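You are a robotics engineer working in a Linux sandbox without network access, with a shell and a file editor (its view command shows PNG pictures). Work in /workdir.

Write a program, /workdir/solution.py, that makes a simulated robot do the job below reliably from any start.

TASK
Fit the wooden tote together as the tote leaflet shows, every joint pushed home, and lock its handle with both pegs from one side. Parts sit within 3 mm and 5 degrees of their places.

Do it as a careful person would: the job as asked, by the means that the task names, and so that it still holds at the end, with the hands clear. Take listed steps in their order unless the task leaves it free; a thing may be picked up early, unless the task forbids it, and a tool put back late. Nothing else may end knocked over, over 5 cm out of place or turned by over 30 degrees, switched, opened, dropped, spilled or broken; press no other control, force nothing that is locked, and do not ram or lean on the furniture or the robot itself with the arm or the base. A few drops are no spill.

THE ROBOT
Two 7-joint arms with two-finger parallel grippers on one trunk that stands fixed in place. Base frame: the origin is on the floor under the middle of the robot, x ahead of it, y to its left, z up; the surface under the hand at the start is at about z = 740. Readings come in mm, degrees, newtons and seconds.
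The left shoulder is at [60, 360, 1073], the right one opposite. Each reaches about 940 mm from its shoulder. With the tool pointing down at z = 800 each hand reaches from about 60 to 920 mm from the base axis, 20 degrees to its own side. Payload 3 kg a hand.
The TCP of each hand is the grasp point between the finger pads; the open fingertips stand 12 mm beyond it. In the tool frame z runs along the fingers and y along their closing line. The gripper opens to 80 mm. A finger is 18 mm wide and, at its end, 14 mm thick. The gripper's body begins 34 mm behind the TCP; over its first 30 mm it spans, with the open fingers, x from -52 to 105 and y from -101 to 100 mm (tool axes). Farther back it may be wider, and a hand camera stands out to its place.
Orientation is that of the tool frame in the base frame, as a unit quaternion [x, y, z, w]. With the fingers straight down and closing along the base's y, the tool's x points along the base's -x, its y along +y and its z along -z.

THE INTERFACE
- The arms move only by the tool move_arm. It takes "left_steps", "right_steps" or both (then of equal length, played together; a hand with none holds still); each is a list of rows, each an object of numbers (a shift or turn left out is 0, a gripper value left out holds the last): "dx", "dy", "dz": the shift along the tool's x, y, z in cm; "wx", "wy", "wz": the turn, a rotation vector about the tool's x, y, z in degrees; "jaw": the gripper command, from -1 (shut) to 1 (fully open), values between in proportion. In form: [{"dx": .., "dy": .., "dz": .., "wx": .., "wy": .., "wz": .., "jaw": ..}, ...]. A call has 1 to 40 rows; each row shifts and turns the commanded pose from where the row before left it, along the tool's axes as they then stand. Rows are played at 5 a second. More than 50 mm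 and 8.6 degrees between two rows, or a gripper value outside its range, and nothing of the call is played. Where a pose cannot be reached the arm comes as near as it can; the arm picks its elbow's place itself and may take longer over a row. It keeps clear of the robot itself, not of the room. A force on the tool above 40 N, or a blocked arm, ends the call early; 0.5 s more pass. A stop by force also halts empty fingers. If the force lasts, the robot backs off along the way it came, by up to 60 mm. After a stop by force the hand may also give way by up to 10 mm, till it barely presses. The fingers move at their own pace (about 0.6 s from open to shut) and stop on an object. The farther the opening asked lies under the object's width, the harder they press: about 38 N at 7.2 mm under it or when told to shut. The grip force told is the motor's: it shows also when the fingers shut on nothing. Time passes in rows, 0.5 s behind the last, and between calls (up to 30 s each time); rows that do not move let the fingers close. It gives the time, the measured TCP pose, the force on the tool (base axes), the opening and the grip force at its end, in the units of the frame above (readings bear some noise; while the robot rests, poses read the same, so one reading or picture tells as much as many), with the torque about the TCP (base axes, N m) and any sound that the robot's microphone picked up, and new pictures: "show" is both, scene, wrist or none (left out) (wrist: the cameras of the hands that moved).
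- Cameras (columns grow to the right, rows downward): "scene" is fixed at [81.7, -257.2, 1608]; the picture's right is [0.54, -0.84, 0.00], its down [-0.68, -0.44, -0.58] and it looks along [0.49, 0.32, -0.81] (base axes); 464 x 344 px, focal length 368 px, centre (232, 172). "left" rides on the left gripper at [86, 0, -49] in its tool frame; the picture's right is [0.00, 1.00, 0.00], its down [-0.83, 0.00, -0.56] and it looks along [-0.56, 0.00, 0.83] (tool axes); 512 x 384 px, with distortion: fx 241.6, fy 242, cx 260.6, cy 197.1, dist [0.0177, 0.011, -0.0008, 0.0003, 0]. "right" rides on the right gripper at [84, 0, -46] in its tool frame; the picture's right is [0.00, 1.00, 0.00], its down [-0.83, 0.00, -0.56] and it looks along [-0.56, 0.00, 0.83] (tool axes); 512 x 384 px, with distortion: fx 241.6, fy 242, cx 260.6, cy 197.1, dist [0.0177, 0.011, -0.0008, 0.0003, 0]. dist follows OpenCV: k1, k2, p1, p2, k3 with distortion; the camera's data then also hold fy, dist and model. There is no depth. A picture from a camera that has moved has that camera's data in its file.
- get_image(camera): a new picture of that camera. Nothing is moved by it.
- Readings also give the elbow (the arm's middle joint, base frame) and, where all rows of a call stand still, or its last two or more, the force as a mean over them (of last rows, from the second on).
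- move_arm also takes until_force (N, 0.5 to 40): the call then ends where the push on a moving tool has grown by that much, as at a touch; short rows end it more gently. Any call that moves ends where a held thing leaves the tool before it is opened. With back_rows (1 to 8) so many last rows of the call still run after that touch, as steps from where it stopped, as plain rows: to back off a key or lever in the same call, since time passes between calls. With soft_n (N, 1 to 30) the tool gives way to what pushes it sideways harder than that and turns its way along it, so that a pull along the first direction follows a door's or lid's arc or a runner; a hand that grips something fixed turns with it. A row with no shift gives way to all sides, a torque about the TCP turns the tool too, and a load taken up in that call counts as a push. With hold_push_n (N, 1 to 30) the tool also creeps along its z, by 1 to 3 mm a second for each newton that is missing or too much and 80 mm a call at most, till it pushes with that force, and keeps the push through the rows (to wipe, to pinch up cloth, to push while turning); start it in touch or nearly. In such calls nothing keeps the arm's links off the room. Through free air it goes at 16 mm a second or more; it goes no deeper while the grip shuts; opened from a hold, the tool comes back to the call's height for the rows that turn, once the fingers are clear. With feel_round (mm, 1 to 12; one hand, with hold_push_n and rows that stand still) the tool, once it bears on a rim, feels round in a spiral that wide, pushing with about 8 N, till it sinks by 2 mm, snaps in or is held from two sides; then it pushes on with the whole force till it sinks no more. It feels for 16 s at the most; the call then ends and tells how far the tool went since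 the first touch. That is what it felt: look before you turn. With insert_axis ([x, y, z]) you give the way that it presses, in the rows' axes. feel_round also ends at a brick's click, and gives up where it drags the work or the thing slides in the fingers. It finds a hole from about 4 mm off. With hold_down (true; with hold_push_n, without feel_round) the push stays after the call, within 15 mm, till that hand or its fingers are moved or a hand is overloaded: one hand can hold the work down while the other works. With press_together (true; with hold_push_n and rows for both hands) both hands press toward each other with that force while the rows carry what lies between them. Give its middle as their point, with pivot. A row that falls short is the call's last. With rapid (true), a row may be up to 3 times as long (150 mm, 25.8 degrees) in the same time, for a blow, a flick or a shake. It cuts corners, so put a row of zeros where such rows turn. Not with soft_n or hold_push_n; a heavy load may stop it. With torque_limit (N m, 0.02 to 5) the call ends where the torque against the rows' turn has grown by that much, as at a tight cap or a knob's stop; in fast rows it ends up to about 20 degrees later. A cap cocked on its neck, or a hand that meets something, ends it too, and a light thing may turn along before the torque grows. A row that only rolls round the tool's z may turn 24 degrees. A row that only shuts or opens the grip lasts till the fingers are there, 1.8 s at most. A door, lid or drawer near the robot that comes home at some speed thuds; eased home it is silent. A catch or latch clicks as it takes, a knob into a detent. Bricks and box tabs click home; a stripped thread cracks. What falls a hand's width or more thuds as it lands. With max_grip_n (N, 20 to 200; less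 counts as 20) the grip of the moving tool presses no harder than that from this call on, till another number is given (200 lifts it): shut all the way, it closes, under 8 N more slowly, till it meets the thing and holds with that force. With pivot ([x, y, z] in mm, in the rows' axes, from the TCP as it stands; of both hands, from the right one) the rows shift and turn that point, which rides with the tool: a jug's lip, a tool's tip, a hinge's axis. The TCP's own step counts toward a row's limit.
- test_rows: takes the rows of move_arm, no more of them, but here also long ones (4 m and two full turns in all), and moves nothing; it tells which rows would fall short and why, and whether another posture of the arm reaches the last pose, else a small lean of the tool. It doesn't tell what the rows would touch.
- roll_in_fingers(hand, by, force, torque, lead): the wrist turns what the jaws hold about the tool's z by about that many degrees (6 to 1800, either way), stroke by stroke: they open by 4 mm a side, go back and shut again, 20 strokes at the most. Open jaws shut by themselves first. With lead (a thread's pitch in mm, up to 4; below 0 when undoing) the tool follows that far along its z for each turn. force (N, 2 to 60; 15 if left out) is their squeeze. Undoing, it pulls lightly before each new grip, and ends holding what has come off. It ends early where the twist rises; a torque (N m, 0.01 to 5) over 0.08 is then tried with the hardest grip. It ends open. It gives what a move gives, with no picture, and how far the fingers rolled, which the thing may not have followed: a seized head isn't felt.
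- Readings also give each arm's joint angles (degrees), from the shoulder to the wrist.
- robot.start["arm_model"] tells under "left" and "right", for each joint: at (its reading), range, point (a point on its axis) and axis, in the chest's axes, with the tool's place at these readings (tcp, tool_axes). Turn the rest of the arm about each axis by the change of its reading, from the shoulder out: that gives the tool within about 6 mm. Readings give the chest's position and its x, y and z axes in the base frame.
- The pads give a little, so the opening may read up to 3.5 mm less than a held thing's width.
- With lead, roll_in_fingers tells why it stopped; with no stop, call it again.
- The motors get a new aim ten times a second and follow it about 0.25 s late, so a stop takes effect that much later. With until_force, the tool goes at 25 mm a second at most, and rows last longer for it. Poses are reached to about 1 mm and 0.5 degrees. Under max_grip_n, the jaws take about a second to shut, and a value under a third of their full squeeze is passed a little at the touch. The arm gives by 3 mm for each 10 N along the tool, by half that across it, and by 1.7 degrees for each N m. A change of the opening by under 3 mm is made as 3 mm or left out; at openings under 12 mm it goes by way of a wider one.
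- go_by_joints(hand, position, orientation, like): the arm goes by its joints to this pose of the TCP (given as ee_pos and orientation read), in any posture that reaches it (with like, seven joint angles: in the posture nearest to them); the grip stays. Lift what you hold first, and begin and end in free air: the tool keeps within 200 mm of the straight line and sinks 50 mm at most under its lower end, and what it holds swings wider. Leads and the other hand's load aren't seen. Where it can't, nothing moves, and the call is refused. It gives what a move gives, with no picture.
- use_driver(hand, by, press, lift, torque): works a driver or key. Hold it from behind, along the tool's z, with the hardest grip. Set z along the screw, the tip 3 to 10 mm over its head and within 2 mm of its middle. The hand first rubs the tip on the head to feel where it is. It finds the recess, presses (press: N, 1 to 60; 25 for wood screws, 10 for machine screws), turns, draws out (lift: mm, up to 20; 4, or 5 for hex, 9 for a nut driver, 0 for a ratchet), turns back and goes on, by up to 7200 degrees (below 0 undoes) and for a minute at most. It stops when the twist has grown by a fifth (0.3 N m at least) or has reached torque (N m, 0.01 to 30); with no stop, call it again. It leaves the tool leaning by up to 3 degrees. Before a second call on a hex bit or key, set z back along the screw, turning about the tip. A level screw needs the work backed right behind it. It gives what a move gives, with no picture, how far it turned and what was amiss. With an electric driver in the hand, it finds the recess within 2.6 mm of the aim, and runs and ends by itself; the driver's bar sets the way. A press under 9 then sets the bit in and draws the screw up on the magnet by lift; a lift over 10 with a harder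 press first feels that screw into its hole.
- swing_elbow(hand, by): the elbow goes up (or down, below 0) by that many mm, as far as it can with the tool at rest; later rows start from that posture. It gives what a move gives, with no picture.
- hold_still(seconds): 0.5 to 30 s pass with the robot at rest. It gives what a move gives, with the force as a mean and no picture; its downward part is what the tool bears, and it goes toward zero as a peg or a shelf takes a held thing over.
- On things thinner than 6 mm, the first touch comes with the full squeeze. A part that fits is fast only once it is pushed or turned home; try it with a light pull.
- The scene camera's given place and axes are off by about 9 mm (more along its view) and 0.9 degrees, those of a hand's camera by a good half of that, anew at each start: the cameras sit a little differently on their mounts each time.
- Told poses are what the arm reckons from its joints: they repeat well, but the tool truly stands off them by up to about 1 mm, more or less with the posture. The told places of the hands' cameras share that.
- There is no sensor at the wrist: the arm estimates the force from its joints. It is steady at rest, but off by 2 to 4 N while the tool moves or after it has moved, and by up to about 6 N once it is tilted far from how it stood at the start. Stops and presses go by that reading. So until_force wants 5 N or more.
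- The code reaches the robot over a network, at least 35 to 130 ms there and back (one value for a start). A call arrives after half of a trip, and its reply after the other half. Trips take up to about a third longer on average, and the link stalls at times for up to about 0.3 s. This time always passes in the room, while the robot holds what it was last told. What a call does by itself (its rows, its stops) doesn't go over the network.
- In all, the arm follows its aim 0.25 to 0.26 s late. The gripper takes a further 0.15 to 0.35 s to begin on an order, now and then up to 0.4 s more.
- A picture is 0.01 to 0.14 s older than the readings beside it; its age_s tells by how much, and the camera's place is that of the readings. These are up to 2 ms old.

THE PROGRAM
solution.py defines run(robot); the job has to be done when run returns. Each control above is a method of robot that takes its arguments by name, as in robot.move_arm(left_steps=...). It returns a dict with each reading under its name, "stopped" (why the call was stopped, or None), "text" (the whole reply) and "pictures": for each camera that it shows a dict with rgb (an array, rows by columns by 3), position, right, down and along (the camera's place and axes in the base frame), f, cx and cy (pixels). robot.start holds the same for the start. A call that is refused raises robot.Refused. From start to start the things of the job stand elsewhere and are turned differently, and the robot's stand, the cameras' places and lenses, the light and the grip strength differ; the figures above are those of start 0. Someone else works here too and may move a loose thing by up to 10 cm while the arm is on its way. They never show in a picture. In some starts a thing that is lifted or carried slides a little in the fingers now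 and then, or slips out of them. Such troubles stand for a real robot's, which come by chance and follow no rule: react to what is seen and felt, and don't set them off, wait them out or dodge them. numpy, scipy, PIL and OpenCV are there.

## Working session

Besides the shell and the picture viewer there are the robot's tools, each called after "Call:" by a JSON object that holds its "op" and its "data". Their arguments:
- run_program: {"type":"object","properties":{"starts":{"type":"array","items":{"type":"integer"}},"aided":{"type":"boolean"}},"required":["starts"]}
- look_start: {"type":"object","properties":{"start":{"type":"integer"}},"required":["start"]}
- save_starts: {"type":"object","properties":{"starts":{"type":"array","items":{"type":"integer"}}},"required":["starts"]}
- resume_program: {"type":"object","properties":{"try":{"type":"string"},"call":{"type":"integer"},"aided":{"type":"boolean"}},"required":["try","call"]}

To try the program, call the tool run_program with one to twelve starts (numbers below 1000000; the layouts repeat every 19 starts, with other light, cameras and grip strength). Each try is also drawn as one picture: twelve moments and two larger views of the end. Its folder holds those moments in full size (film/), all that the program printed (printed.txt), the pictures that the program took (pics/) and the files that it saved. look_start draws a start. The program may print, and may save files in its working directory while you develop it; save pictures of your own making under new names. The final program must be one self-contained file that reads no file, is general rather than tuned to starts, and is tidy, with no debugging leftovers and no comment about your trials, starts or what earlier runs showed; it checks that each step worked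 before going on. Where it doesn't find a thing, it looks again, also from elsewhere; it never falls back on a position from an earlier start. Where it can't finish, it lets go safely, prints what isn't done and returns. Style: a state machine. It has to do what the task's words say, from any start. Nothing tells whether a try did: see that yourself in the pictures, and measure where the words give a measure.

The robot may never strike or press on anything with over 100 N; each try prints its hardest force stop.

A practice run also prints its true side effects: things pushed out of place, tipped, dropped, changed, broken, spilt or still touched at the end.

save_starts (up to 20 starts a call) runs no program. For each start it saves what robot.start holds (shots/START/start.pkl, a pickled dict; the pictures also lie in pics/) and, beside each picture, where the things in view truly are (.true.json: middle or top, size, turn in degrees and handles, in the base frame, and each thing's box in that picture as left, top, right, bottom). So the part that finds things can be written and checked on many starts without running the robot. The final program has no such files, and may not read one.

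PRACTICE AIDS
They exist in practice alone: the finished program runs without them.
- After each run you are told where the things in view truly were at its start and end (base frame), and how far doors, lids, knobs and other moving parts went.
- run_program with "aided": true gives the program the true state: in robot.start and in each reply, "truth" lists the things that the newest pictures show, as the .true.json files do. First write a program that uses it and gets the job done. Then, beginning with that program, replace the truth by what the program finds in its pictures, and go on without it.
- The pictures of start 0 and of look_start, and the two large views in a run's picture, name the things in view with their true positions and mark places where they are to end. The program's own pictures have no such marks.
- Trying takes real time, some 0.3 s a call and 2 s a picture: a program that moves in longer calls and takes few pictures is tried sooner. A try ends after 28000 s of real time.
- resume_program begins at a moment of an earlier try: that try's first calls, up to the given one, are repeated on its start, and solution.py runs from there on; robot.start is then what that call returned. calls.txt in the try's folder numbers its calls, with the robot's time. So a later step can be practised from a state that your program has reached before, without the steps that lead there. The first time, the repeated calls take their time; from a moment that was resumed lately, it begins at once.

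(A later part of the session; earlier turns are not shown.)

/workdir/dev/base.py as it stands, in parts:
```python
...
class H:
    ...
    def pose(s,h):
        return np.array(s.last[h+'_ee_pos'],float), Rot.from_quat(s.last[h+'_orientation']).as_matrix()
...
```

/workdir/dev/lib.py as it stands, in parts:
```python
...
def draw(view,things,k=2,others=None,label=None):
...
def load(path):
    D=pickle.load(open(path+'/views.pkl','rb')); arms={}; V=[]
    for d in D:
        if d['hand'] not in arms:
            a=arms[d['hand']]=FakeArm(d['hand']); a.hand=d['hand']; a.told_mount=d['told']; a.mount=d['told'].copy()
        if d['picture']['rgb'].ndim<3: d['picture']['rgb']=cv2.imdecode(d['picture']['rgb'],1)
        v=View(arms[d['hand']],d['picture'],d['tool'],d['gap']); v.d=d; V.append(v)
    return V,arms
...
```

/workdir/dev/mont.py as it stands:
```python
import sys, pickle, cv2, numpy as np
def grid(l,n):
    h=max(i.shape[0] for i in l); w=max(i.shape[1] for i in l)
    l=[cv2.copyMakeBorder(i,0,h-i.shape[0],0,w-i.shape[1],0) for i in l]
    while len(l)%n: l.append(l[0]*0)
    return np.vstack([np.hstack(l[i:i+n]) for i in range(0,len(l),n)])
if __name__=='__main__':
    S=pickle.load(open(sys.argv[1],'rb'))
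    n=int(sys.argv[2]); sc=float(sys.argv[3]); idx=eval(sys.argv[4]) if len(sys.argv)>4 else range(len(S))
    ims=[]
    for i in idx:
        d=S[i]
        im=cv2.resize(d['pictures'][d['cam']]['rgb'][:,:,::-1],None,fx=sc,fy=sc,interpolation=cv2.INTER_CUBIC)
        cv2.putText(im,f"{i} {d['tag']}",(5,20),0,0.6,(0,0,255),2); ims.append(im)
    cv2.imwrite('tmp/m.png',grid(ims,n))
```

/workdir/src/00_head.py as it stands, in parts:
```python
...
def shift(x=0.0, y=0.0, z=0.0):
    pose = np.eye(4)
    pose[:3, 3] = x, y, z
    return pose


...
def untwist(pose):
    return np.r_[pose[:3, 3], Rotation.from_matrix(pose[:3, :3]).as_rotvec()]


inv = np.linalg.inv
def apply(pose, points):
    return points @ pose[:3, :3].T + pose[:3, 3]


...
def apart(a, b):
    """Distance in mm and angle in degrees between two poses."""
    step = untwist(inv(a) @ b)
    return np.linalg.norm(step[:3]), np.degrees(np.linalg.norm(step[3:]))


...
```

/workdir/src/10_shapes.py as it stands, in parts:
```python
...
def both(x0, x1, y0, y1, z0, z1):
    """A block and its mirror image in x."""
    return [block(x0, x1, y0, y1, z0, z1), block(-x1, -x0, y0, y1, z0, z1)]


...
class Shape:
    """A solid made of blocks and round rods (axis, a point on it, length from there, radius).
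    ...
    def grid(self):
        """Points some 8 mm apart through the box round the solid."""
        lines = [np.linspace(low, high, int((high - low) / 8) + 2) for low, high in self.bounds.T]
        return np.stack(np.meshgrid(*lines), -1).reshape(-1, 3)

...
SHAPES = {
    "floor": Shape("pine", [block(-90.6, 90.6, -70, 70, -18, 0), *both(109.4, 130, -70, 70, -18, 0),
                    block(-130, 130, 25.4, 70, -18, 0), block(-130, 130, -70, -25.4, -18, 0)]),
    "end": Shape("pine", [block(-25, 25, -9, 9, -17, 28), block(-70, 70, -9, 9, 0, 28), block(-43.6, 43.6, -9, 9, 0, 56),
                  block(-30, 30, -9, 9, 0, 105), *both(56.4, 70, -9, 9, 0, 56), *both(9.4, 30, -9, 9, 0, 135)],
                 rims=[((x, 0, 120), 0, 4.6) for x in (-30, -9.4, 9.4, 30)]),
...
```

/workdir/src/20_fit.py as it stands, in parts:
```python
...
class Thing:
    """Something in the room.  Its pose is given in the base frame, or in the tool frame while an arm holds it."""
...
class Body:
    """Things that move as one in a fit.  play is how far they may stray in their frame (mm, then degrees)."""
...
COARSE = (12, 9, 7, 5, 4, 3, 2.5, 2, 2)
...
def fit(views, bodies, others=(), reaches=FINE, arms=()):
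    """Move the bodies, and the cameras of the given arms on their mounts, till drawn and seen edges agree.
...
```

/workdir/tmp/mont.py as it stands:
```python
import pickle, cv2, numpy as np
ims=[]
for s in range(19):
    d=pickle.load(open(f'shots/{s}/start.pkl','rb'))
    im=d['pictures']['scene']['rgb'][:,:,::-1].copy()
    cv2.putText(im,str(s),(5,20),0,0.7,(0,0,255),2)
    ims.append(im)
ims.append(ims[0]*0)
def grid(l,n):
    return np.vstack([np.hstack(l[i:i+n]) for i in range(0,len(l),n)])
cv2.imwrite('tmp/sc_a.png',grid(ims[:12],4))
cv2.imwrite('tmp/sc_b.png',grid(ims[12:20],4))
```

Call:
{"op": "resume_program", "data": {"try": "runs/039_start42", "call": 336, "aided": true}}

```text
start 42: the program ran to its end; ended at 898 s after 302 calls; force stops 0; side effects: none; picture: runs/040_start42/film.png
truly, at the start (base frame, mm): tote floor middle [561.0, 32.0, 749.0], turned -47.0 degrees; tote end middle [586.0, 491.0, 819.0], turned 0.0 degrees; tote side middle [649.0, -222.0, 788.0], turned -91.0 degrees; tote divider middle [586.0, 387.0, 788.0], turned 0.0 degrees; locking peg middle [555.0, -185.0, 760.0], turned 79.0 degrees; tote end middle [586.0, 439.0, 819.0], turned 0.0 degrees; tote side middle [701.0, -222.0, 788.0], turned -91.0 degrees; tote divider middle [585.0, 337.0, 788.0], turned 0.0 degrees; locking peg middle [546.0, -233.0, 760.0], turned 79.0 degrees; tote lid middle [742.0, 275.0, 756.0], turned -13.0 degrees; tote handle middle [798.0, -22.0, 755.0], turned -88.0 degrees; peg rest middle [554.0, -210.0, 750.0], turned -101.0 degrees; wing nut middle [559.0, -430.0, 752.0], turned 110.0 degrees; short board stand middle [675.0, -222.0, 758.0], turned -1.0 degrees; tote leaflet middle [944.0, 130.0,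 873.0], turned -90.0 degrees; round spacer middle [632.0, -435.0, 750.0], turned 90.0 degrees
truly, at the end (base frame, mm): tote floor middle [557.0, 30.0, 749.0], turned -43.0 degrees; tote end middle [630.0, -39.0, 817.0], turned -133.0 degrees; tote side middle [523.0, -7.0, 786.0], turned 137.0 degrees; tote divider middle [529.0, 55.0, 786.0], turned 47.0 degrees; locking peg middle [555.0, -185.0, 760.0], turned 79.0 degrees; tote end middle [484.0, 98.0, 817.0], turned 46.0 degrees; tote side middle [592.0, 66.0, 786.0], turned -43.0 degrees; tote divider middle [585.0, 3.0, 786.0], turned 47.0 degrees; tote lid middle [557.0, 28.0, 824.0], turned -43.0 degrees; tote handle middle [558.0, 29.0, 878.0], turned 137.0 degrees; short board stand middle [675.0, -222.0, 758.0], turned -1.0 degrees; peg rest middle [554.0, -210.0, 750.0], turned -101.0 degrees; tote leaflet middle [944.0, 130.0, 873.0], turned -90.0 degrees; round spacer middle [632.0, -435.0, 750.0], turned 90.0 degrees; wing nut middle [559.0, -430.0, 752.0], turned 110.0 degrees; round spacer middle [702.0, -435.0, 750.0], turned 90.0 degrees
```

```bash
cd /workdir; cut -c1-190 runs/040_start42/log.txt | head -120
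```

```text
== bring t=473.9 real=380
== align t=478.1 real=384
  in hand 0 m 0.90/102 [-0.5 -0.2  0.5  0.  -0.7 -0.2] 16.8
  tote m 0.84/284 [-0.5 -0.8 -0.9 -0.1 -0.2 -0. ] true-est [0.1 0.6 0.9]
Trouble: the other hand can't hold the tote
== recover t=481.4 real=387
== search t=485.2 real=390
  find floor m 0.82/5349 [-0.2  0.5  1.   0.1  0.1 -0. ] true-est [ 0.3  1.  -0.1]
  find long stand m 0.89/1195 [ 0.1 -0.1 -0.2 -0.  -0.  -0.1] 
  find short stand m 0.92/1013 [-0.2  0.5 -0.4 -0.   0.   0.1] true-est [0.4 0.3 0.8]
  find peg rest m 0.89/849 [-0.1  0.1 -0.4  0.   0.   0. ] true-est [ 1.  -0.1 -0.2]
  refit peg m 0.86/324 [ 1.6 -0.9 -2.7 -0.  -1.2  0.9] true-est [0.2 0.8 2.6]
== choose t=515.0 real=418
choose peg left 0.8 ((-12.0, 0, 0), 180, 0, 0, 0) 0
== bring t=515.0 real=420
== align t=524.7 real=427
  in hand 7 m 0.85/101 [-0.3 -0.1  0.2  0.  -0.3 -0.1] 16.8
  tote m 0.86/284 [-0.3  0.1  1.3 -0.5 -0.2  0.1] true-est [ 0.1  1.2 -1.3]
  hold 0.2 [628.4  -41.77 905.98] yaw -77.01 tilt [-0.45 -0.38]
  bears 14.5 [-8.1 -6.1 28.7] 3.3
  in hand 8 m 0.88/101 [-0.4 -0.1  0.2  0.  -0.7 -0.2] 16.8
  tote m 0.77/479 [-0.3 -0.   1.  -0.6 -0.3  0.1] true-est [ 0.1  1.1 -1. ]
  askew [-0.26 -0.78  1.02  0.11  0.24 -0.23]
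  in hand 9 m 0.90/101 [-0.4 -0.1  0.1  0.  -0.9 -0.2] 16.8
  tote m 0.75/664 [-0.4  0.   1.2 -0.6 -0.2  0.1] true-est [-0.   1.2 -1.2]
  askew [-0.33  0.1   0.5  -0.03  0.01  0.12]
    from [-0.61  0.11 66.99]
== pin t=552.9 real=466
     [-0.5  0.  67. ] [-0.81 -0.11 67.48] [ 0.5 -0.1 -1.1] -0.1
     [-0.5  0.  65. ] [-0.89 -0.18 65.21] [ 0.6 -0.3 -0.9] -0.2
     [-0.5  0.  63. ] [-0.08 -0.06 63.73] [ 0.8 -0.9  2. ] 1.7
     [-0.5  0.  61. ] [ 0.13  0.05 62.82] [ 1.6 -0.7  3.2] 3.4
     [-0.5  0.  59. ] [ 0.85 -0.13 61.26] [ 1.5 -0.2  4.7] 4.5
     [-0.5  0.  57. ] [ 0.06 -0.08 59.98] [ 1.2 -0.8  6. ] 5.8
     [-0.5  0.  55. ] [ 0.08 -0.17 58.28] [ 0.8 -0.6  6.6] 6.4
     [-0.5  0.  53. ] [ 0.21 -0.45 56.22] [ 0.7 -0.5  7. ] 6.6
     [-0.5  0.  51. ] [ 0.22 -0.44 53.89] [ 0.6 -0.9  6.8] 6.1
     [-0.5  0.  49. ] [ 0.24 -0.44 52.33] [ 0.5 -1.2  6.8] 6.6
     [-0.5  0.  47. ] [-0.13 -0.21 49.29] [-0.4 -0.6  3.9] 4.2
     [-0.5  0.  45. ] [-1.08 -0.03 44.69] [-0.1 -0.7 -0.6] -0.6
     [-0.5  0.  43. ] [-1.17 -0.13 43.56] [-0.  -0.7 -0.2] 0.5
     [-0.5  0.  41. ] [-0.99 -0.27 41.36] [-0.1 -0.5 -0.4] 0.2
     [-0.5  0.  39. ] [-0.97  0.16 39.18] [ 0.1 -1.  -0.3] 0.0
     [-0.5  0.  37. ] [-0.85 -0.06 37.34] [ 0.1 -0.7 -0.7] -0.0
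     [-0.5  0.  35. ] [-0.83  0.09 35.15] [-0.1 -1.6  0.8] 0.5
     [-0.5  0.  33. ] [-0.42  0.28 33.6 ] [-0.2 -1.2  1.2] 1.2
     [-0.5  0.  31. ] [-0.3   0.34 32.05] [-0.2 -1.7  2. ] 2.0
     [-0.5  0.  29. ] [-0.08 -0.04 30.12] [-0.2 -0.9  1.8] 2.0
     [-0.5  0.  27. ] [-0.13  0.22 28.64] [ 1.6 -2.   2.4] 2.8
     [-0.5  0.  25. ] [-0.04  0.04 25.81] [ 0.5 -1.1  1.9] 1.7
     [-0.5  0.  23. ] [ 0.02  0.03 24.04] [ 1.4 -1.9  2.1] 2.0
     [-0.5  0.  21. ] [-0.01 -0.29 20.91] [0.1 0.1 1.3] 0.5
     [-0.5  0.  19. ] [-0.18 -0.23 19.36] [1.1 0.3 1.8] 1.2
     [-0.5  0.  17. ] [-0.47 -0.17 17.52] [ 0.6 -0.8  1.9] 1.4
     [-0.5  0.  15. ] [-0.05 -0.03 15.48] [ 0.6 -0.7  2.2] 1.5
     [-0.5  0.  13. ] [-0.23  0.1  13.71] [ 0.6 -1.   2.2] 1.7
     [-0.5  0.  11. ] [-0.    0.02 12.01] [0.4 0.8 2.7] 2.3
     [-0.5  0.   9. ] [ 0.25  0.11 11.37] [ 0.5 -0.9  5.1] 4.8
     [-0.5  0.   7. ] [ 0.36  0.21 10.09] [ 1.8 -1.2  6.9] 6.4
     [-0.5  0.   5. ] [ 0.37 -0.02  8.53] [ 1.7 -0.9  7.6] 7.1
     [-0.5  0.   3. ] [0.15 0.03 5.06] [ 0.1 -0.9  4.4] 4.1
     [-0.5  0.   1. ] [0.26 0.22 3.8 ] [ 0.1 -1.4  4.5] 4.9
     [-0.5  0.  -1. ] [0.29 0.22 1.6 ] [ 0.2 -2.2  5.1] 5.0
     [-0.5  0.  -3. ] [ 0.21  0.08 -0.6 ] [ 0.2 -1.9  5. ] 4.8
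     [-0.5  0.  -5. ] [ 0.19  0.28 -2.64] [-0.1 -0.3  5.1] 4.8
     [-0.5  0.  -7. ] [ 0.21  0.49 -4.47] [ 0.1 -1.2  5.5] 5.1
     [-0.5  0.  -9. ] [ 0.03  0.3  -7.17] [ 0.2 -0.6  5.2] 4.3
     [-0.5   0.   -7.17] [-0.03  0.45 -7.1 ] [ 0.1 -2.2  1.3] 0.7
== release t=600.5 real=550
== check t=609.5 real=557
  seated 10 m 0.05/92 [-68.2   0.4  -0.5   0.   -0.4   0.1] m 0.23/718 [-0.9 -1.   0.5 -0.8 -0.1  0.1] true-est [-49.8 -45.   -2.7] short 60.8 TRUE short 7 end [11.7 -1.3 -0.5]
Trouble: the peg is not seen in its joint
== recover t=610.5 real=558
== search t=614.5 real=560
  find floor m 0.81/6033 [   0.4    1.9    0.2    0.3   -2.  -177.8] true-est [0.  0.8 0.2]
  find long stand m 0.87/1696 [ 0.1  0.2 -0.2 -0.  -0.   0. ] 
  find short stand m 0.93/1157 [-0.1 -0.3 -0.3 -0.   0.  -0.1] true-est [0.1 0.5 1.1]
  find peg rest m 0.90/789 [-0.1 -0.2 -0.2 -0.  -0.  -0. ] true-est [ 1.1 -0.   0.1]
  refit peg m 0.34/368 [ 4.6 -2.1  1.4  0.   1.2  3.3] true-est [-45.9 -42.4  -3.5]
  refit peg m 0.87/292 [-0.4  0.1  0.  -0.  -0.  -0.2] true-est [0.7 0.9 2.8]
  find floor m 0.84/10966 [-0.1  0.3  0.1  0.2  0.   0. ] true-est [-0.1  0.6  0.1]
  find long stand m 0.88/3722 [ 0.  -0.1  0.1  0.  -0.1  0. ] 
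  find short stand m 0.93/2117 [ 0.   0.1  0.1 -0.   0.1 -0.1] true-est [0.2 0.4 0.9]
  find peg rest m 0.91/1439 [ 0.3  0.1  0.3  0.  -0.  -0. ] true-est [ 0.8 -0.1 -0.2]
  refit peg m 0.34/431 [ 3.9 -0.5  1.7  0.   1.4  1.3] true-est [-47.  -42.3  -3.8]
  refit peg m 0.89/535 [-0.3  0.4  1.5 -0.   0.1 -0.1] true-est [0.7 0.4 1.1]
Trouble: the peg is not found
== recover t=682.0 real=609
== search t=693.2 real=614
  find floor m 0.80/6040 [-0.1 -0.1  0.1 -0.  -0.1 -0. ] true-est [-0.   0.6  0. ]
  find long stand m 0.90/1697 [-0.1  0.1 -0.4 -0.  -0.  -0. ] 
  find short stand m 0.92/1156 [ 0.2  0.2 -0.1 -0.  -0.   0. ] true-est [0.3 0.2 1. ]
  find peg rest m 0.91/794 [-0.5  0.1 -0.2  0.  -0.  -0. ] true-est [ 1.3 -0.2  0. ]
  refit peg m 0.35/370 [ 4.5 -1.8  1.7  0.   1.2  2.2] true-est [-45.9 -42.6  -3.8]
  refit peg m 0.84/294 [ 0.1 -0.4 -1.3 -0.  -0.7  0.4] true-est [1.  0.5 2.3]
  find floor m 0.84/11022 [-0.   0.   0.1  0.1  0.   0. ] true-est [-0.   0.6 -0. ]
  find long stand m 0.89/3737 [ 0.1 -0.1  0.1  0.  -0.1  0. ] 
  find short stand m 0.93/2115 [-0.1  0.   0.2 -0.   0.  -0. ] true-est [0.4 0.4 0.8]
  find peg rest m 0.92/1443 [ 0.3 -0.1  0.6  0.   0.  -0. ] true-est [ 1.  -0.1 -0.5]
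  refit peg m 0.38/428 [ 3.8 -1.5  2.9 -0.   2.   2.1] true-est [-46.6 -42.9  -4.7]
  refit peg m 0.87/536 [-0.3  0.6  2.  -0.   0.7 -0.4] true-est [1.1 0.1 0.1]
Trouble: the peg is not found
== recover t=755.7 real=656
== search t=766.6 real=662
  find floor m 0.80/6045 [ 0.   0.  -0.  -0.1 -0.  -0. ] true-est [-0.1  0.6 -0. ]
  find long stand m 0.91/1688 [ 0.   0.2 -0.  -0.   0.  -0. ] 
  find short stand m 0.91/1162 [ 0.2 -0.1 -0.2 -0.  -0.   0.1] true-est [0.2 0.2 1. ]
  find peg rest m 0.90/787 [-0.2  0.2 -0.4  0.   0.   0.1] true-est [ 1.2 -0.4 -0.1]
  refit peg m 0.33/377 [ 4.9 -0.7 -0.5  0.   0.2  1.9] true-est [-46.3 -41.6  -2. ]
  refit peg m 0.76/295 [ 0.  -0.5 -1.5 -0.  -0.7  0.5] true-est [1.3 0.2 1.7]
  find floor m 0.84/11009 [-0.   0.1  0.   0.   0.1  0. ] true-est [-0.1  0.5 -0.1]
  find long stand m 0.88/3725 [-0.1 -0.1  0.3  0.  -0.   0. ] 
  find short stand m 0.92/2116 [-0.1 -0.   0.2 -0.   0.  -0.1] true-est [0.2 0.3 0.8]
  find peg rest m 0.92/1436 [ 0.4 -0.1  0.2  0.   0.  -0.2] true-est [ 0.8 -0.2 -0.3]
  refit peg m 0.37/434 [ 4.5 -0.9  1.5  0.   1.3  1.6] true-est [-46.4 -42.1  -3.6]
  refit peg m 0.87/536 [-0.2  0.5  1.4 -0.   0.8 -0.4] true-est [0.9 0.  0.3]
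Trouble: the peg is not found
== recover t=826.6 real=702
== search t=837.6 real=707
  find floor m 0.81/6064 [ 0.1 -0.  -0.1 -0.  -0.  -0. ] true-est [-0.2  0.7  0. ]
```

```bash
cd /workdir/dev; cat lib.py; cat t7.py; python t7.py 2 1.6 040_start42:7 040_start42:8 040_start42:9 040_start42:10
```

```text
import glob, pickle, sys, time
exec(''.join(open(f).read() for f in sorted(glob.glob('/workdir/src/*.py'))))
from mont import grid
np.set_printoptions(precision=2,suppress=True,linewidth=200)
_A=np.radians(34.23)
M0=np.eye(4); M0[:3,:3]=np.array([[0,1,0],[-np.cos(_A),0,-np.sin(_A)],[-np.sin(_A),0,np.cos(_A)]]).T; M0[:3,3]=86,0,-49.3
class FakeArm:
    def __init__(s,name): s.name=name; s.mount=M0.copy(); s.told_mount=M0.copy(); s.pose=np.eye(4); s.load=None
def oldviews(path,arms):
    out=[]
    for d in pickle.load(open(path,'rb')):
        if 'tcp' not in d: out.append(None); continue
        p=d['pictures'][d['cam']]; u,_,vt=np.linalg.svd(np.array([p['right'],p['down'],p['along']]).T)
        T=np.eye(4); T[:3,:3]=u@vt@M0[:3,:3].T; T[:3,3]=d['tcp'][0]
        gap=d['last'][d['cam']+'_finger_gap'] if 'last' in d else 80
        v=View(arms[d['cam']],p,T,gap); v.d=d; out.append(v)
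    return out
def draw(view,things,k=2,others=None,label=None):
    im=cv2.resize(view.rgb[:,:,::-1],None,fx=k,fy=k,interpolation=cv2.INTER_CUBIC)
    tones=view.tones
    for t in things:
        P,W=visible_edges(view,t,list(things)+list(others or []))
        if not len(P): continue
        T=t.place(view); uv=view.project(apply(T,P))[0]; al=view.project(apply(T,P+W))[0]-uv
        off,c=find_edges(tones,uv,unit(al)[:,::-1]*(-1,1),2)
        for p,o,cc in zip(uv,off,c):
            col=(0,255,0) if abs(o)<0.6 and cc>3 else ((255,255,0) if cc<=3 else (255,0,255))
            cv2.circle(im,tuple((((p+.5)*k-.5)*16).astype(int)),14 if k>1 else 8,col,-1,cv2.LINE_AA,4)
    if label: cv2.putText(im,label,(5,18),0,0.55,(0,0,255),2)
    return im
def rect(v,T,w,h,k=6,plane='xz',gain=1.0):
    from v0 import ticks
    a,b=np.meshgrid(np.arange(-w*k,w*k+1)/k,np.arange(h[1]*k,h[0]*k-1,-1)/k)
    P=np.zeros((a.size,3)); P[:,'xyz'.index(plane[0])]=a.ravel(); P[:,'xyz'.index(plane[1])]=b.ravel()
    uv=v.pixels(apply(inv(v.camera)@T,P)).reshape(*a.shape,2).astype(np.float32)
    return ticks(cv2.remap(v.rgb[:,:,::-1].copy(),uv[...,0],uv[...,1],cv2.INTER_CUBIC),w,h,k,gain)
def at(x,y,z,yaw): return shift(x,y,z)@turn(Z,yaw)
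def show(T): return f"{T[:3,3].round(2)} yaw {heading(T):.2f} tilt {np.degrees(T[2,:2]).round(2)}"

def load(path):
    D=pickle.load(open(path+'/views.pkl','rb')); arms={}; V=[]
    for d in D:
        if d['hand'] not in arms:
            a=arms[d['hand']]=FakeArm(d['hand']); a.hand=d['hand']; a.told_mount=d['told']; a.mount=d['told'].copy()
        if d['picture']['rgb'].ndim<3: d['picture']['rgb']=cv2.imdecode(d['picture']['rgb'],1)
        v=View(arms[d['hand']],d['picture'],d['tool'],d['gap']); v.d=d; V.append(v)
    return V,arms
def sheet(V,n=4,k=1.0,path='/workdir/tmp/m.png'):
    ims=[]
    for i,v in enumerate(V):
        im=cv2.resize(v.rgb[:,:,::-1],None,fx=k,fy=k,interpolation=cv2.INTER_AREA if k<1 else cv2.INTER_CUBIC); cv2.putText(im,str(i),(5,18),0,.6,(0,0,255),2); ims.append(im)
    cv2.imwrite(path,grid(ims,n))
def ortho(V,z=740,xs=(250,1200),ys=(-600,950),res=2.5):
    gx,gy=np.meshgrid(np.arange(xs[1],xs[0],-res),np.arange(ys[1],ys[0],-res),indexing='ij')
    P=np.c_[gx.ravel(),gy.ravel(),np.full(gx.size,z)]
    out=np.zeros((gx.size,3),np.uint8); best=np.full(gx.size,-1.)
    for v in V:
        uv,ok=v.project(P); q=unit(v.camera[:3,3]-P)[:,2]*ok
        m=ok&(q>best); best[m]=q[m]; i=uv[m].round().astype(int); out[m]=v.rgb[i[:,1],i[:,0],::-1]
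    im=out.reshape(*gx.shape,3).copy()
    for x in range(300,1200,100): cv2.putText(im,str(x),(0,int((xs[1]-x)/res)+4),0,.35,(0,255,255),1); cv2.line(im,(28,int((xs[1]-x)/res)),(im.shape[1],int((xs[1]-x)/res)),(0,160,160),1) if x%200==0 else 0
    for y in range(-400,1000,200): cv2.putText(im,str(y),(int((ys[1]-y)/res)-10,im.shape[0]-4),0,.35,(0,255,255),1); cv2.line(im,(int((ys[1]-y)/res),0),(int((ys[1]-y)/res),im.shape[0]-15),(0,160,160),1)
    return im
import json
def truth(s):
    out={}
    for f in glob.glob(f'/workdir/shots/{s%19}/pics/*.true.json'):
        for t in json.load(open(f))['things']: out[(t['name'],tuple(t['centre']))]=t
    return list(out.values())
def true_scene(s):
    """Room built from the saved truth and survey fits."""
    T=truth(s); th=[]; g=lambda n:[t for t in T if t['name']==n]
    for n,k,z in (('tote floor','floor',758),('tote end','end',760),('tote side','side',760),('tote divider','divider',760),('tote lid','lid',746),('tote handle','handle',755)):
        for t in g(n): th.append(Thing(k,at(*t['centre'][:2],z,t['yaw']+(90 if k=='lid' else 0))))
    for t in g('locking peg'): th.append(Thing('peg',at(*t['centre'][:2],760,t['yaw']-90)@shift(-24)))
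    of=lambda k:[t for t in th if t.kind==k]
    d=max(of('divider'),key=lambda t:t.pose[1,3]); th.append(Thing('long stand',d.pose@shift(0,27,-20)))
    d=of('side'); T0=d[0].pose.copy(); T0[:3,3]=(d[0].pose[:3,3]+d[1].pose[:3,3])/2; th.append(Thing('short stand',T0@shift(z=-20)))
    d=of('peg'); T0=d[0].pose.copy(); T0[:3,3]=(d[0].pose[:3,3]+d[1].pose[:3,3])/2; th.append(Thing('peg rest',T0@shift(27,0,-20)))
    w=max((t['centre'] for t in g('wing nut')),key=lambda c:c[1])
    r=Room(th); r.wall,r.leaflet=w[1]+1030,w[0]+288
    r.bare=cKDTree(np.stack(np.meshgrid(np.arange(340,r.leaflet,4),np.arange(-300,r.wall,4)),-1).reshape(-1,2)); return r
def fake_arms():
    st=pickle.load(open('/workdir/shots/0/start.pkl','rb')); A=[]
    for h in HANDS:
        a=FakeArm(h); a.hand=h; a.chain=Chain(st,h); A.append(a)
    return A
from lib import *
def pic(run,i,k=2):
    V,A=load('/workdir/runs/'+run); v=V[i]; v.arm.mount=v.d['mount']; T=[Thing(k_,p) for k_,p in v.d['things']]
    return draw(v,T,k,label=f'{run} {i}')
if __name__=='__main__': cv2.imwrite('../tmp/m.png',grid([pic(a.split(':')[0],int(a.split(':')[1]),float(sys.argv[2])) for a in sys.argv[3:]],int(sys.argv[1])))
```

View /workdir/tmp/m.png

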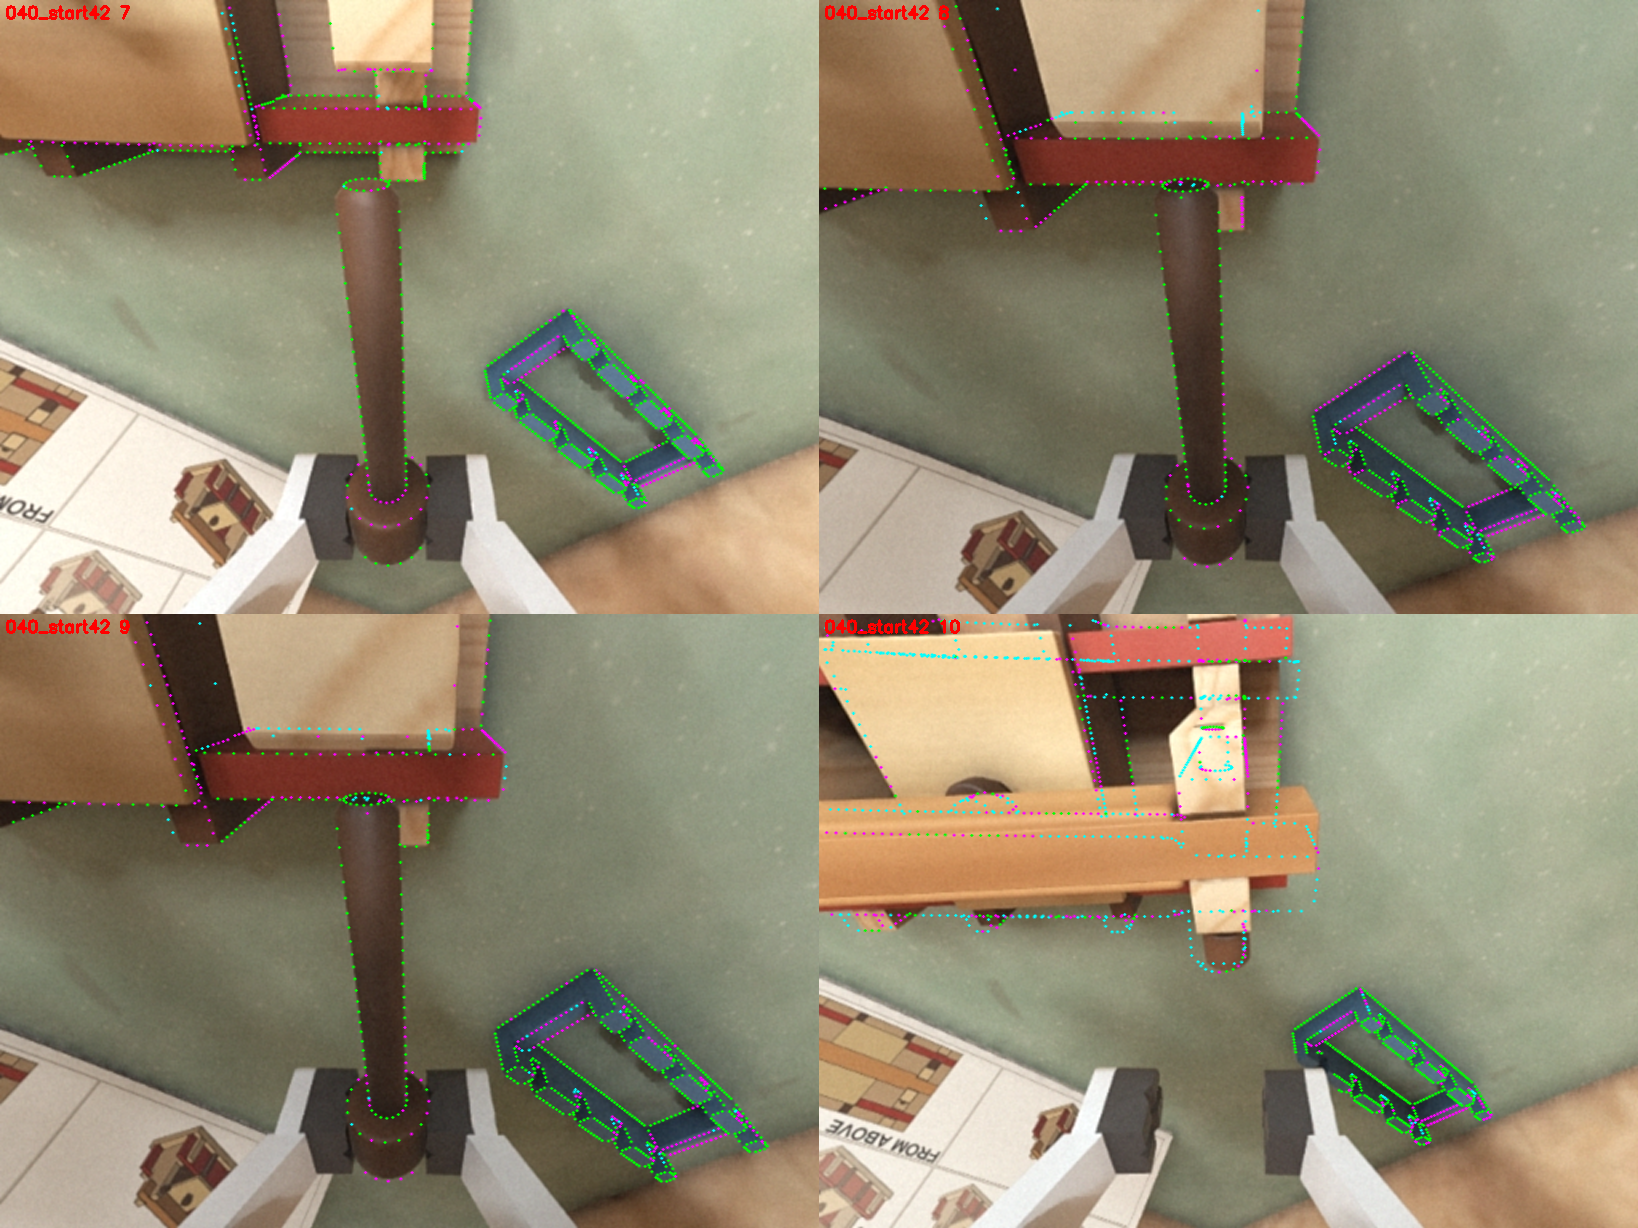

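```bash
cd /workdir/dev; grep -n "fork" ../tmp/src_bak3/*.py | cut -c1-220; sed -n '/def start_peg/,/def release/p' ../tmp/src_bak3/50_job.py; sed -n '/def gauge/,/^    def /p' ../tmp/src_bak3/50_job.py
```

```text
../tmp/src_bak3/10_shapes.py:134:    "fork": Shape("pine", [block(0, 20.6, -9, 9, -15, 15), block(0, 60, -9, 9, -60, -15), block(39.4, 60, -9, 9, -15, 15)],
../tmp/src_bak3/50_job.py:32:FORKING = [     # the handle's way into its forks; see tipped()
../tmp/src_bak3/50_job.py:41:    The edge stands across toward that side, and depth deep, in the leading fork (1) and in the other (2).
../tmp/src_bak3/50_job.py:355:                raise Trouble("the handle caught on a fork")
../tmp/src_bak3/50_job.py:373:    def gauge(self, fork, travel):
../tmp/src_bak3/50_job.py:374:        """Look at the fork, which may have given way or sprung back by up to travel mm, and find where it stands."""
../tmp/src_bak3/50_job.py:375:        view, body = self.arm.look(), Body([fork], np.array([1, 1, 1, 0.3, 1, 2]))
../tmp/src_bak3/50_job.py:376:        frames = [fork.pose @ shift(x, y, z) for x in np.arange(min(travel, 0) - 1.6, max(travel, 0) + 1.7, 0.4)
../tmp/src_bak3/50_job.py:379:        self.told = f"{view.id} {body.match:.2f} {untwist(inv(self.home()) @ fork.pose)[:3].round(1)}"
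../tmp/src_bak3/50_job.py:385:        fork, start = Thing("fork", seat), arm.aim
../tmp/src_bak3/50_job.py:393:            view = self.gauge(fork, stops[-1] - depth if stops[-1] > 0 else -5)
../tmp/src_bak3/50_job.py:395:                self.in_hand(view, [fork])
../tmp/src_bak3/50_job.py:396:            tip = apply(inv(fork.pose) @ arm.pose @ peg.pose, PEG_TIP)
../tmp/src_bak3/50_job.py:397:            mouth, depth = apply(inv(seat), fork.pose[:3, 3])[0], tip[0]
../tmp/src_bak3/50_job.py:408:                self.follow(fork.pose @ inv(self.seat))
../tmp/src_bak3/50_job.py:412:        self.follow(fork.pose @ inv(self.seat))
../tmp/src_bak3/50_job.py:421:        """The floor's pose if a push on the peg moves the fork that far, turning the tote about a point arm mm from it."""
    def start_peg(self):
        """Start the peg in its hole.  The tote slides before a caught peg is felt, so each step is watched."""
        arm, peg, seat = self.arm, self.part, self.home()
        fork, start = Thing("fork", seat), arm.aim
        aim, mouth, depth = apply(inv(seat) @ arm.pose @ peg.pose, PEG_TIP) * X, 0, -2

        def advance(*stops):
            """Move the tip to these depths behind the mouth of the hole; gives where it then stands from the mouth."""
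            nonlocal mouth, depth
            arm.path([shift(*seat[:3, :3] @ ((mouth + stop) * X - aim)) @ start for stop in stops], 4)
            self.check_grip()
            view = self.gauge(fork, stops[-1] - depth if stops[-1] > 0 else -5)
            if stops[-1] < 0:
                self.in_hand(view, [fork])
            tip = apply(inv(fork.pose) @ arm.pose @ peg.pose, PEG_TIP)
            mouth, depth = apply(inv(seat), fork.pose[:3, 3])[0], tip[0]
            log("    tip", round(stops[-1], 1), self.told, tip.round(1), (arm.force @ seat[:3, :3]).round(1))
            return tip

        for rise in (0, -1.3, 1.3, -2.6):
            for _ in range(4):
                miss = (advance(-12, -2) - (0, 0, rise)) * (0, 1, 1)
                if np.linalg.norm(miss) < 0.5:
                    break
                aim = aim + 0.8 * miss
            if all(advance(stop)[0] > least for stop, least in ((4, 0.8), (9, 4.5), (17, 12), (26, 22.5), (32, 27))):
                self.follow(fork.pose @ inv(self.seat))
                return self.release
            if mouth > 6:
                break
        self.follow(fork.pose @ inv(self.seat))
        raise Trouble("the peg did not go in")

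    def follow(self, floor):
        """Shift the tote as a push on the peg does: it turns about a point beyond its middle."""
        slid = apply(inv(self.home()), (floor @ self.seat)[:3, 3])[0]
        Body(self.tote, NUDGED).put(self.pushed(slid))

    def pushed(self, distance, arm=200):
        """The floor's pose if a push on the peg moves the fork that far, turning the tote about a point arm mm from it."""
        pivot = shift(self.seat[0, 3] - np.sign(self.seat[0, 3]) * arm)
        degrees = np.degrees(distance / arm) * self.seat[1, 0] * np.sign(self.seat[0, 3])
        return self.tote[0].pose @ pivot @ turn(Z, degrees) @ inv(pivot)

    def release(self):
    def gauge(self, fork, travel):
        """Look at the fork, which may have given way or sprung back by up to travel mm, and find where it stands."""
        view, body = self.arm.look(), Body([fork], np.array([1, 1, 1, 0.3, 1, 2]))
        frames = [fork.pose @ shift(x, y, z) for x in np.arange(min(travel, 0) - 1.6, max(travel, 0) + 1.7, 0.4)
                  for y in np.arange(-2, 2.1, 0.4) for z in (-1.6, -0.8, 0, 0.8)]
        best_fit([view], body, frames, [self.part, *[thing for thing in self.tote if thing.kind in ("side", "handle")]], 4, FINE)
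        self.told = f"{view.id} {body.match:.2f} {untwist(inv(self.home()) @ fork.pose)[:3].round(1)}"
        return view

    def start_peg(self):
```

```bash
cd /workdir/dev; cat > t20.py <<'E'
from lib import *
run=sys.argv[1]; ids=[int(a) for a in sys.argv[2:]]
V,A=load('/workdir/runs/'+run)
SHAPES['fork']=Shape('pine',both(9.4,30,-9,9,105,135),pitch=1.0)
ims=[]
for i in ids:
    v=V[i]; v.arm.mount=v.d['mount']; T=[Thing(k_,p) for k_,p in v.d['things']]
    peg=min((t for t in T if t.kind=='peg'),key=lambda t:apart(t.pose,v.tool)[0]); end=min((t for t in T if t.kind=='end'),key=lambda t:apart(t.pose,v.tool)[0])
    f=Thing('fork',end.pose); others=[t for t in T if t is not end]
    b=Body([f],np.array([2,2,1,0.3,0.3,0.5]),end.pose@shift(z=120)); fit([v],[b],others,(16,14,12,9,7,5,4,3,3))
    p=Body([peg],np.array([2,2,2,0.1,3,3])); fit([v],[p],others,COARSE)
    holes=apply(inv(peg.pose)@f.pose,np.array([[30,0,120],[-30,0,120.]]))
    print(i,round(b.match,2),b.count,untwist(inv(b.first)@b.frame)*[1,1,1,57,57,57],untwist(inv(p.first)@p.frame)*[1,1,1,57,57,57],holes.ravel())
    ims.append(draw(v,[f,peg],4,others)[:700,400:1400])
cv2.imwrite('../tmp/m.png',grid(ims,2))
E
python t20.py 040_start42 7 8 9
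```

```text
7 1.0 52 [-1.35  0.01 -0.43  0.   -0.44 -0.21] [ 0.13 -0.11  0.39 -0.   -0.24  0.03] [ 74.84   0.28 -51.93 134.84  -0.09 -52.48]
8 0.92 37 [ 0.22  0.65 -2.33  0.02  0.09  0.09] [-0.16 -0.02 -0.07  0.    0.46  0.1 ] [ 71.56   0.38  -2.71 131.56   0.64  -2.27]
9 0.94 35 [ 0.06  0.33 -2.17  0.02  0.08  0.04] [-0.05 -0.03  0.07  0.    0.23  0.06] [ 71.63  -0.62  -2.71 131.63  -0.73  -2.52]
```

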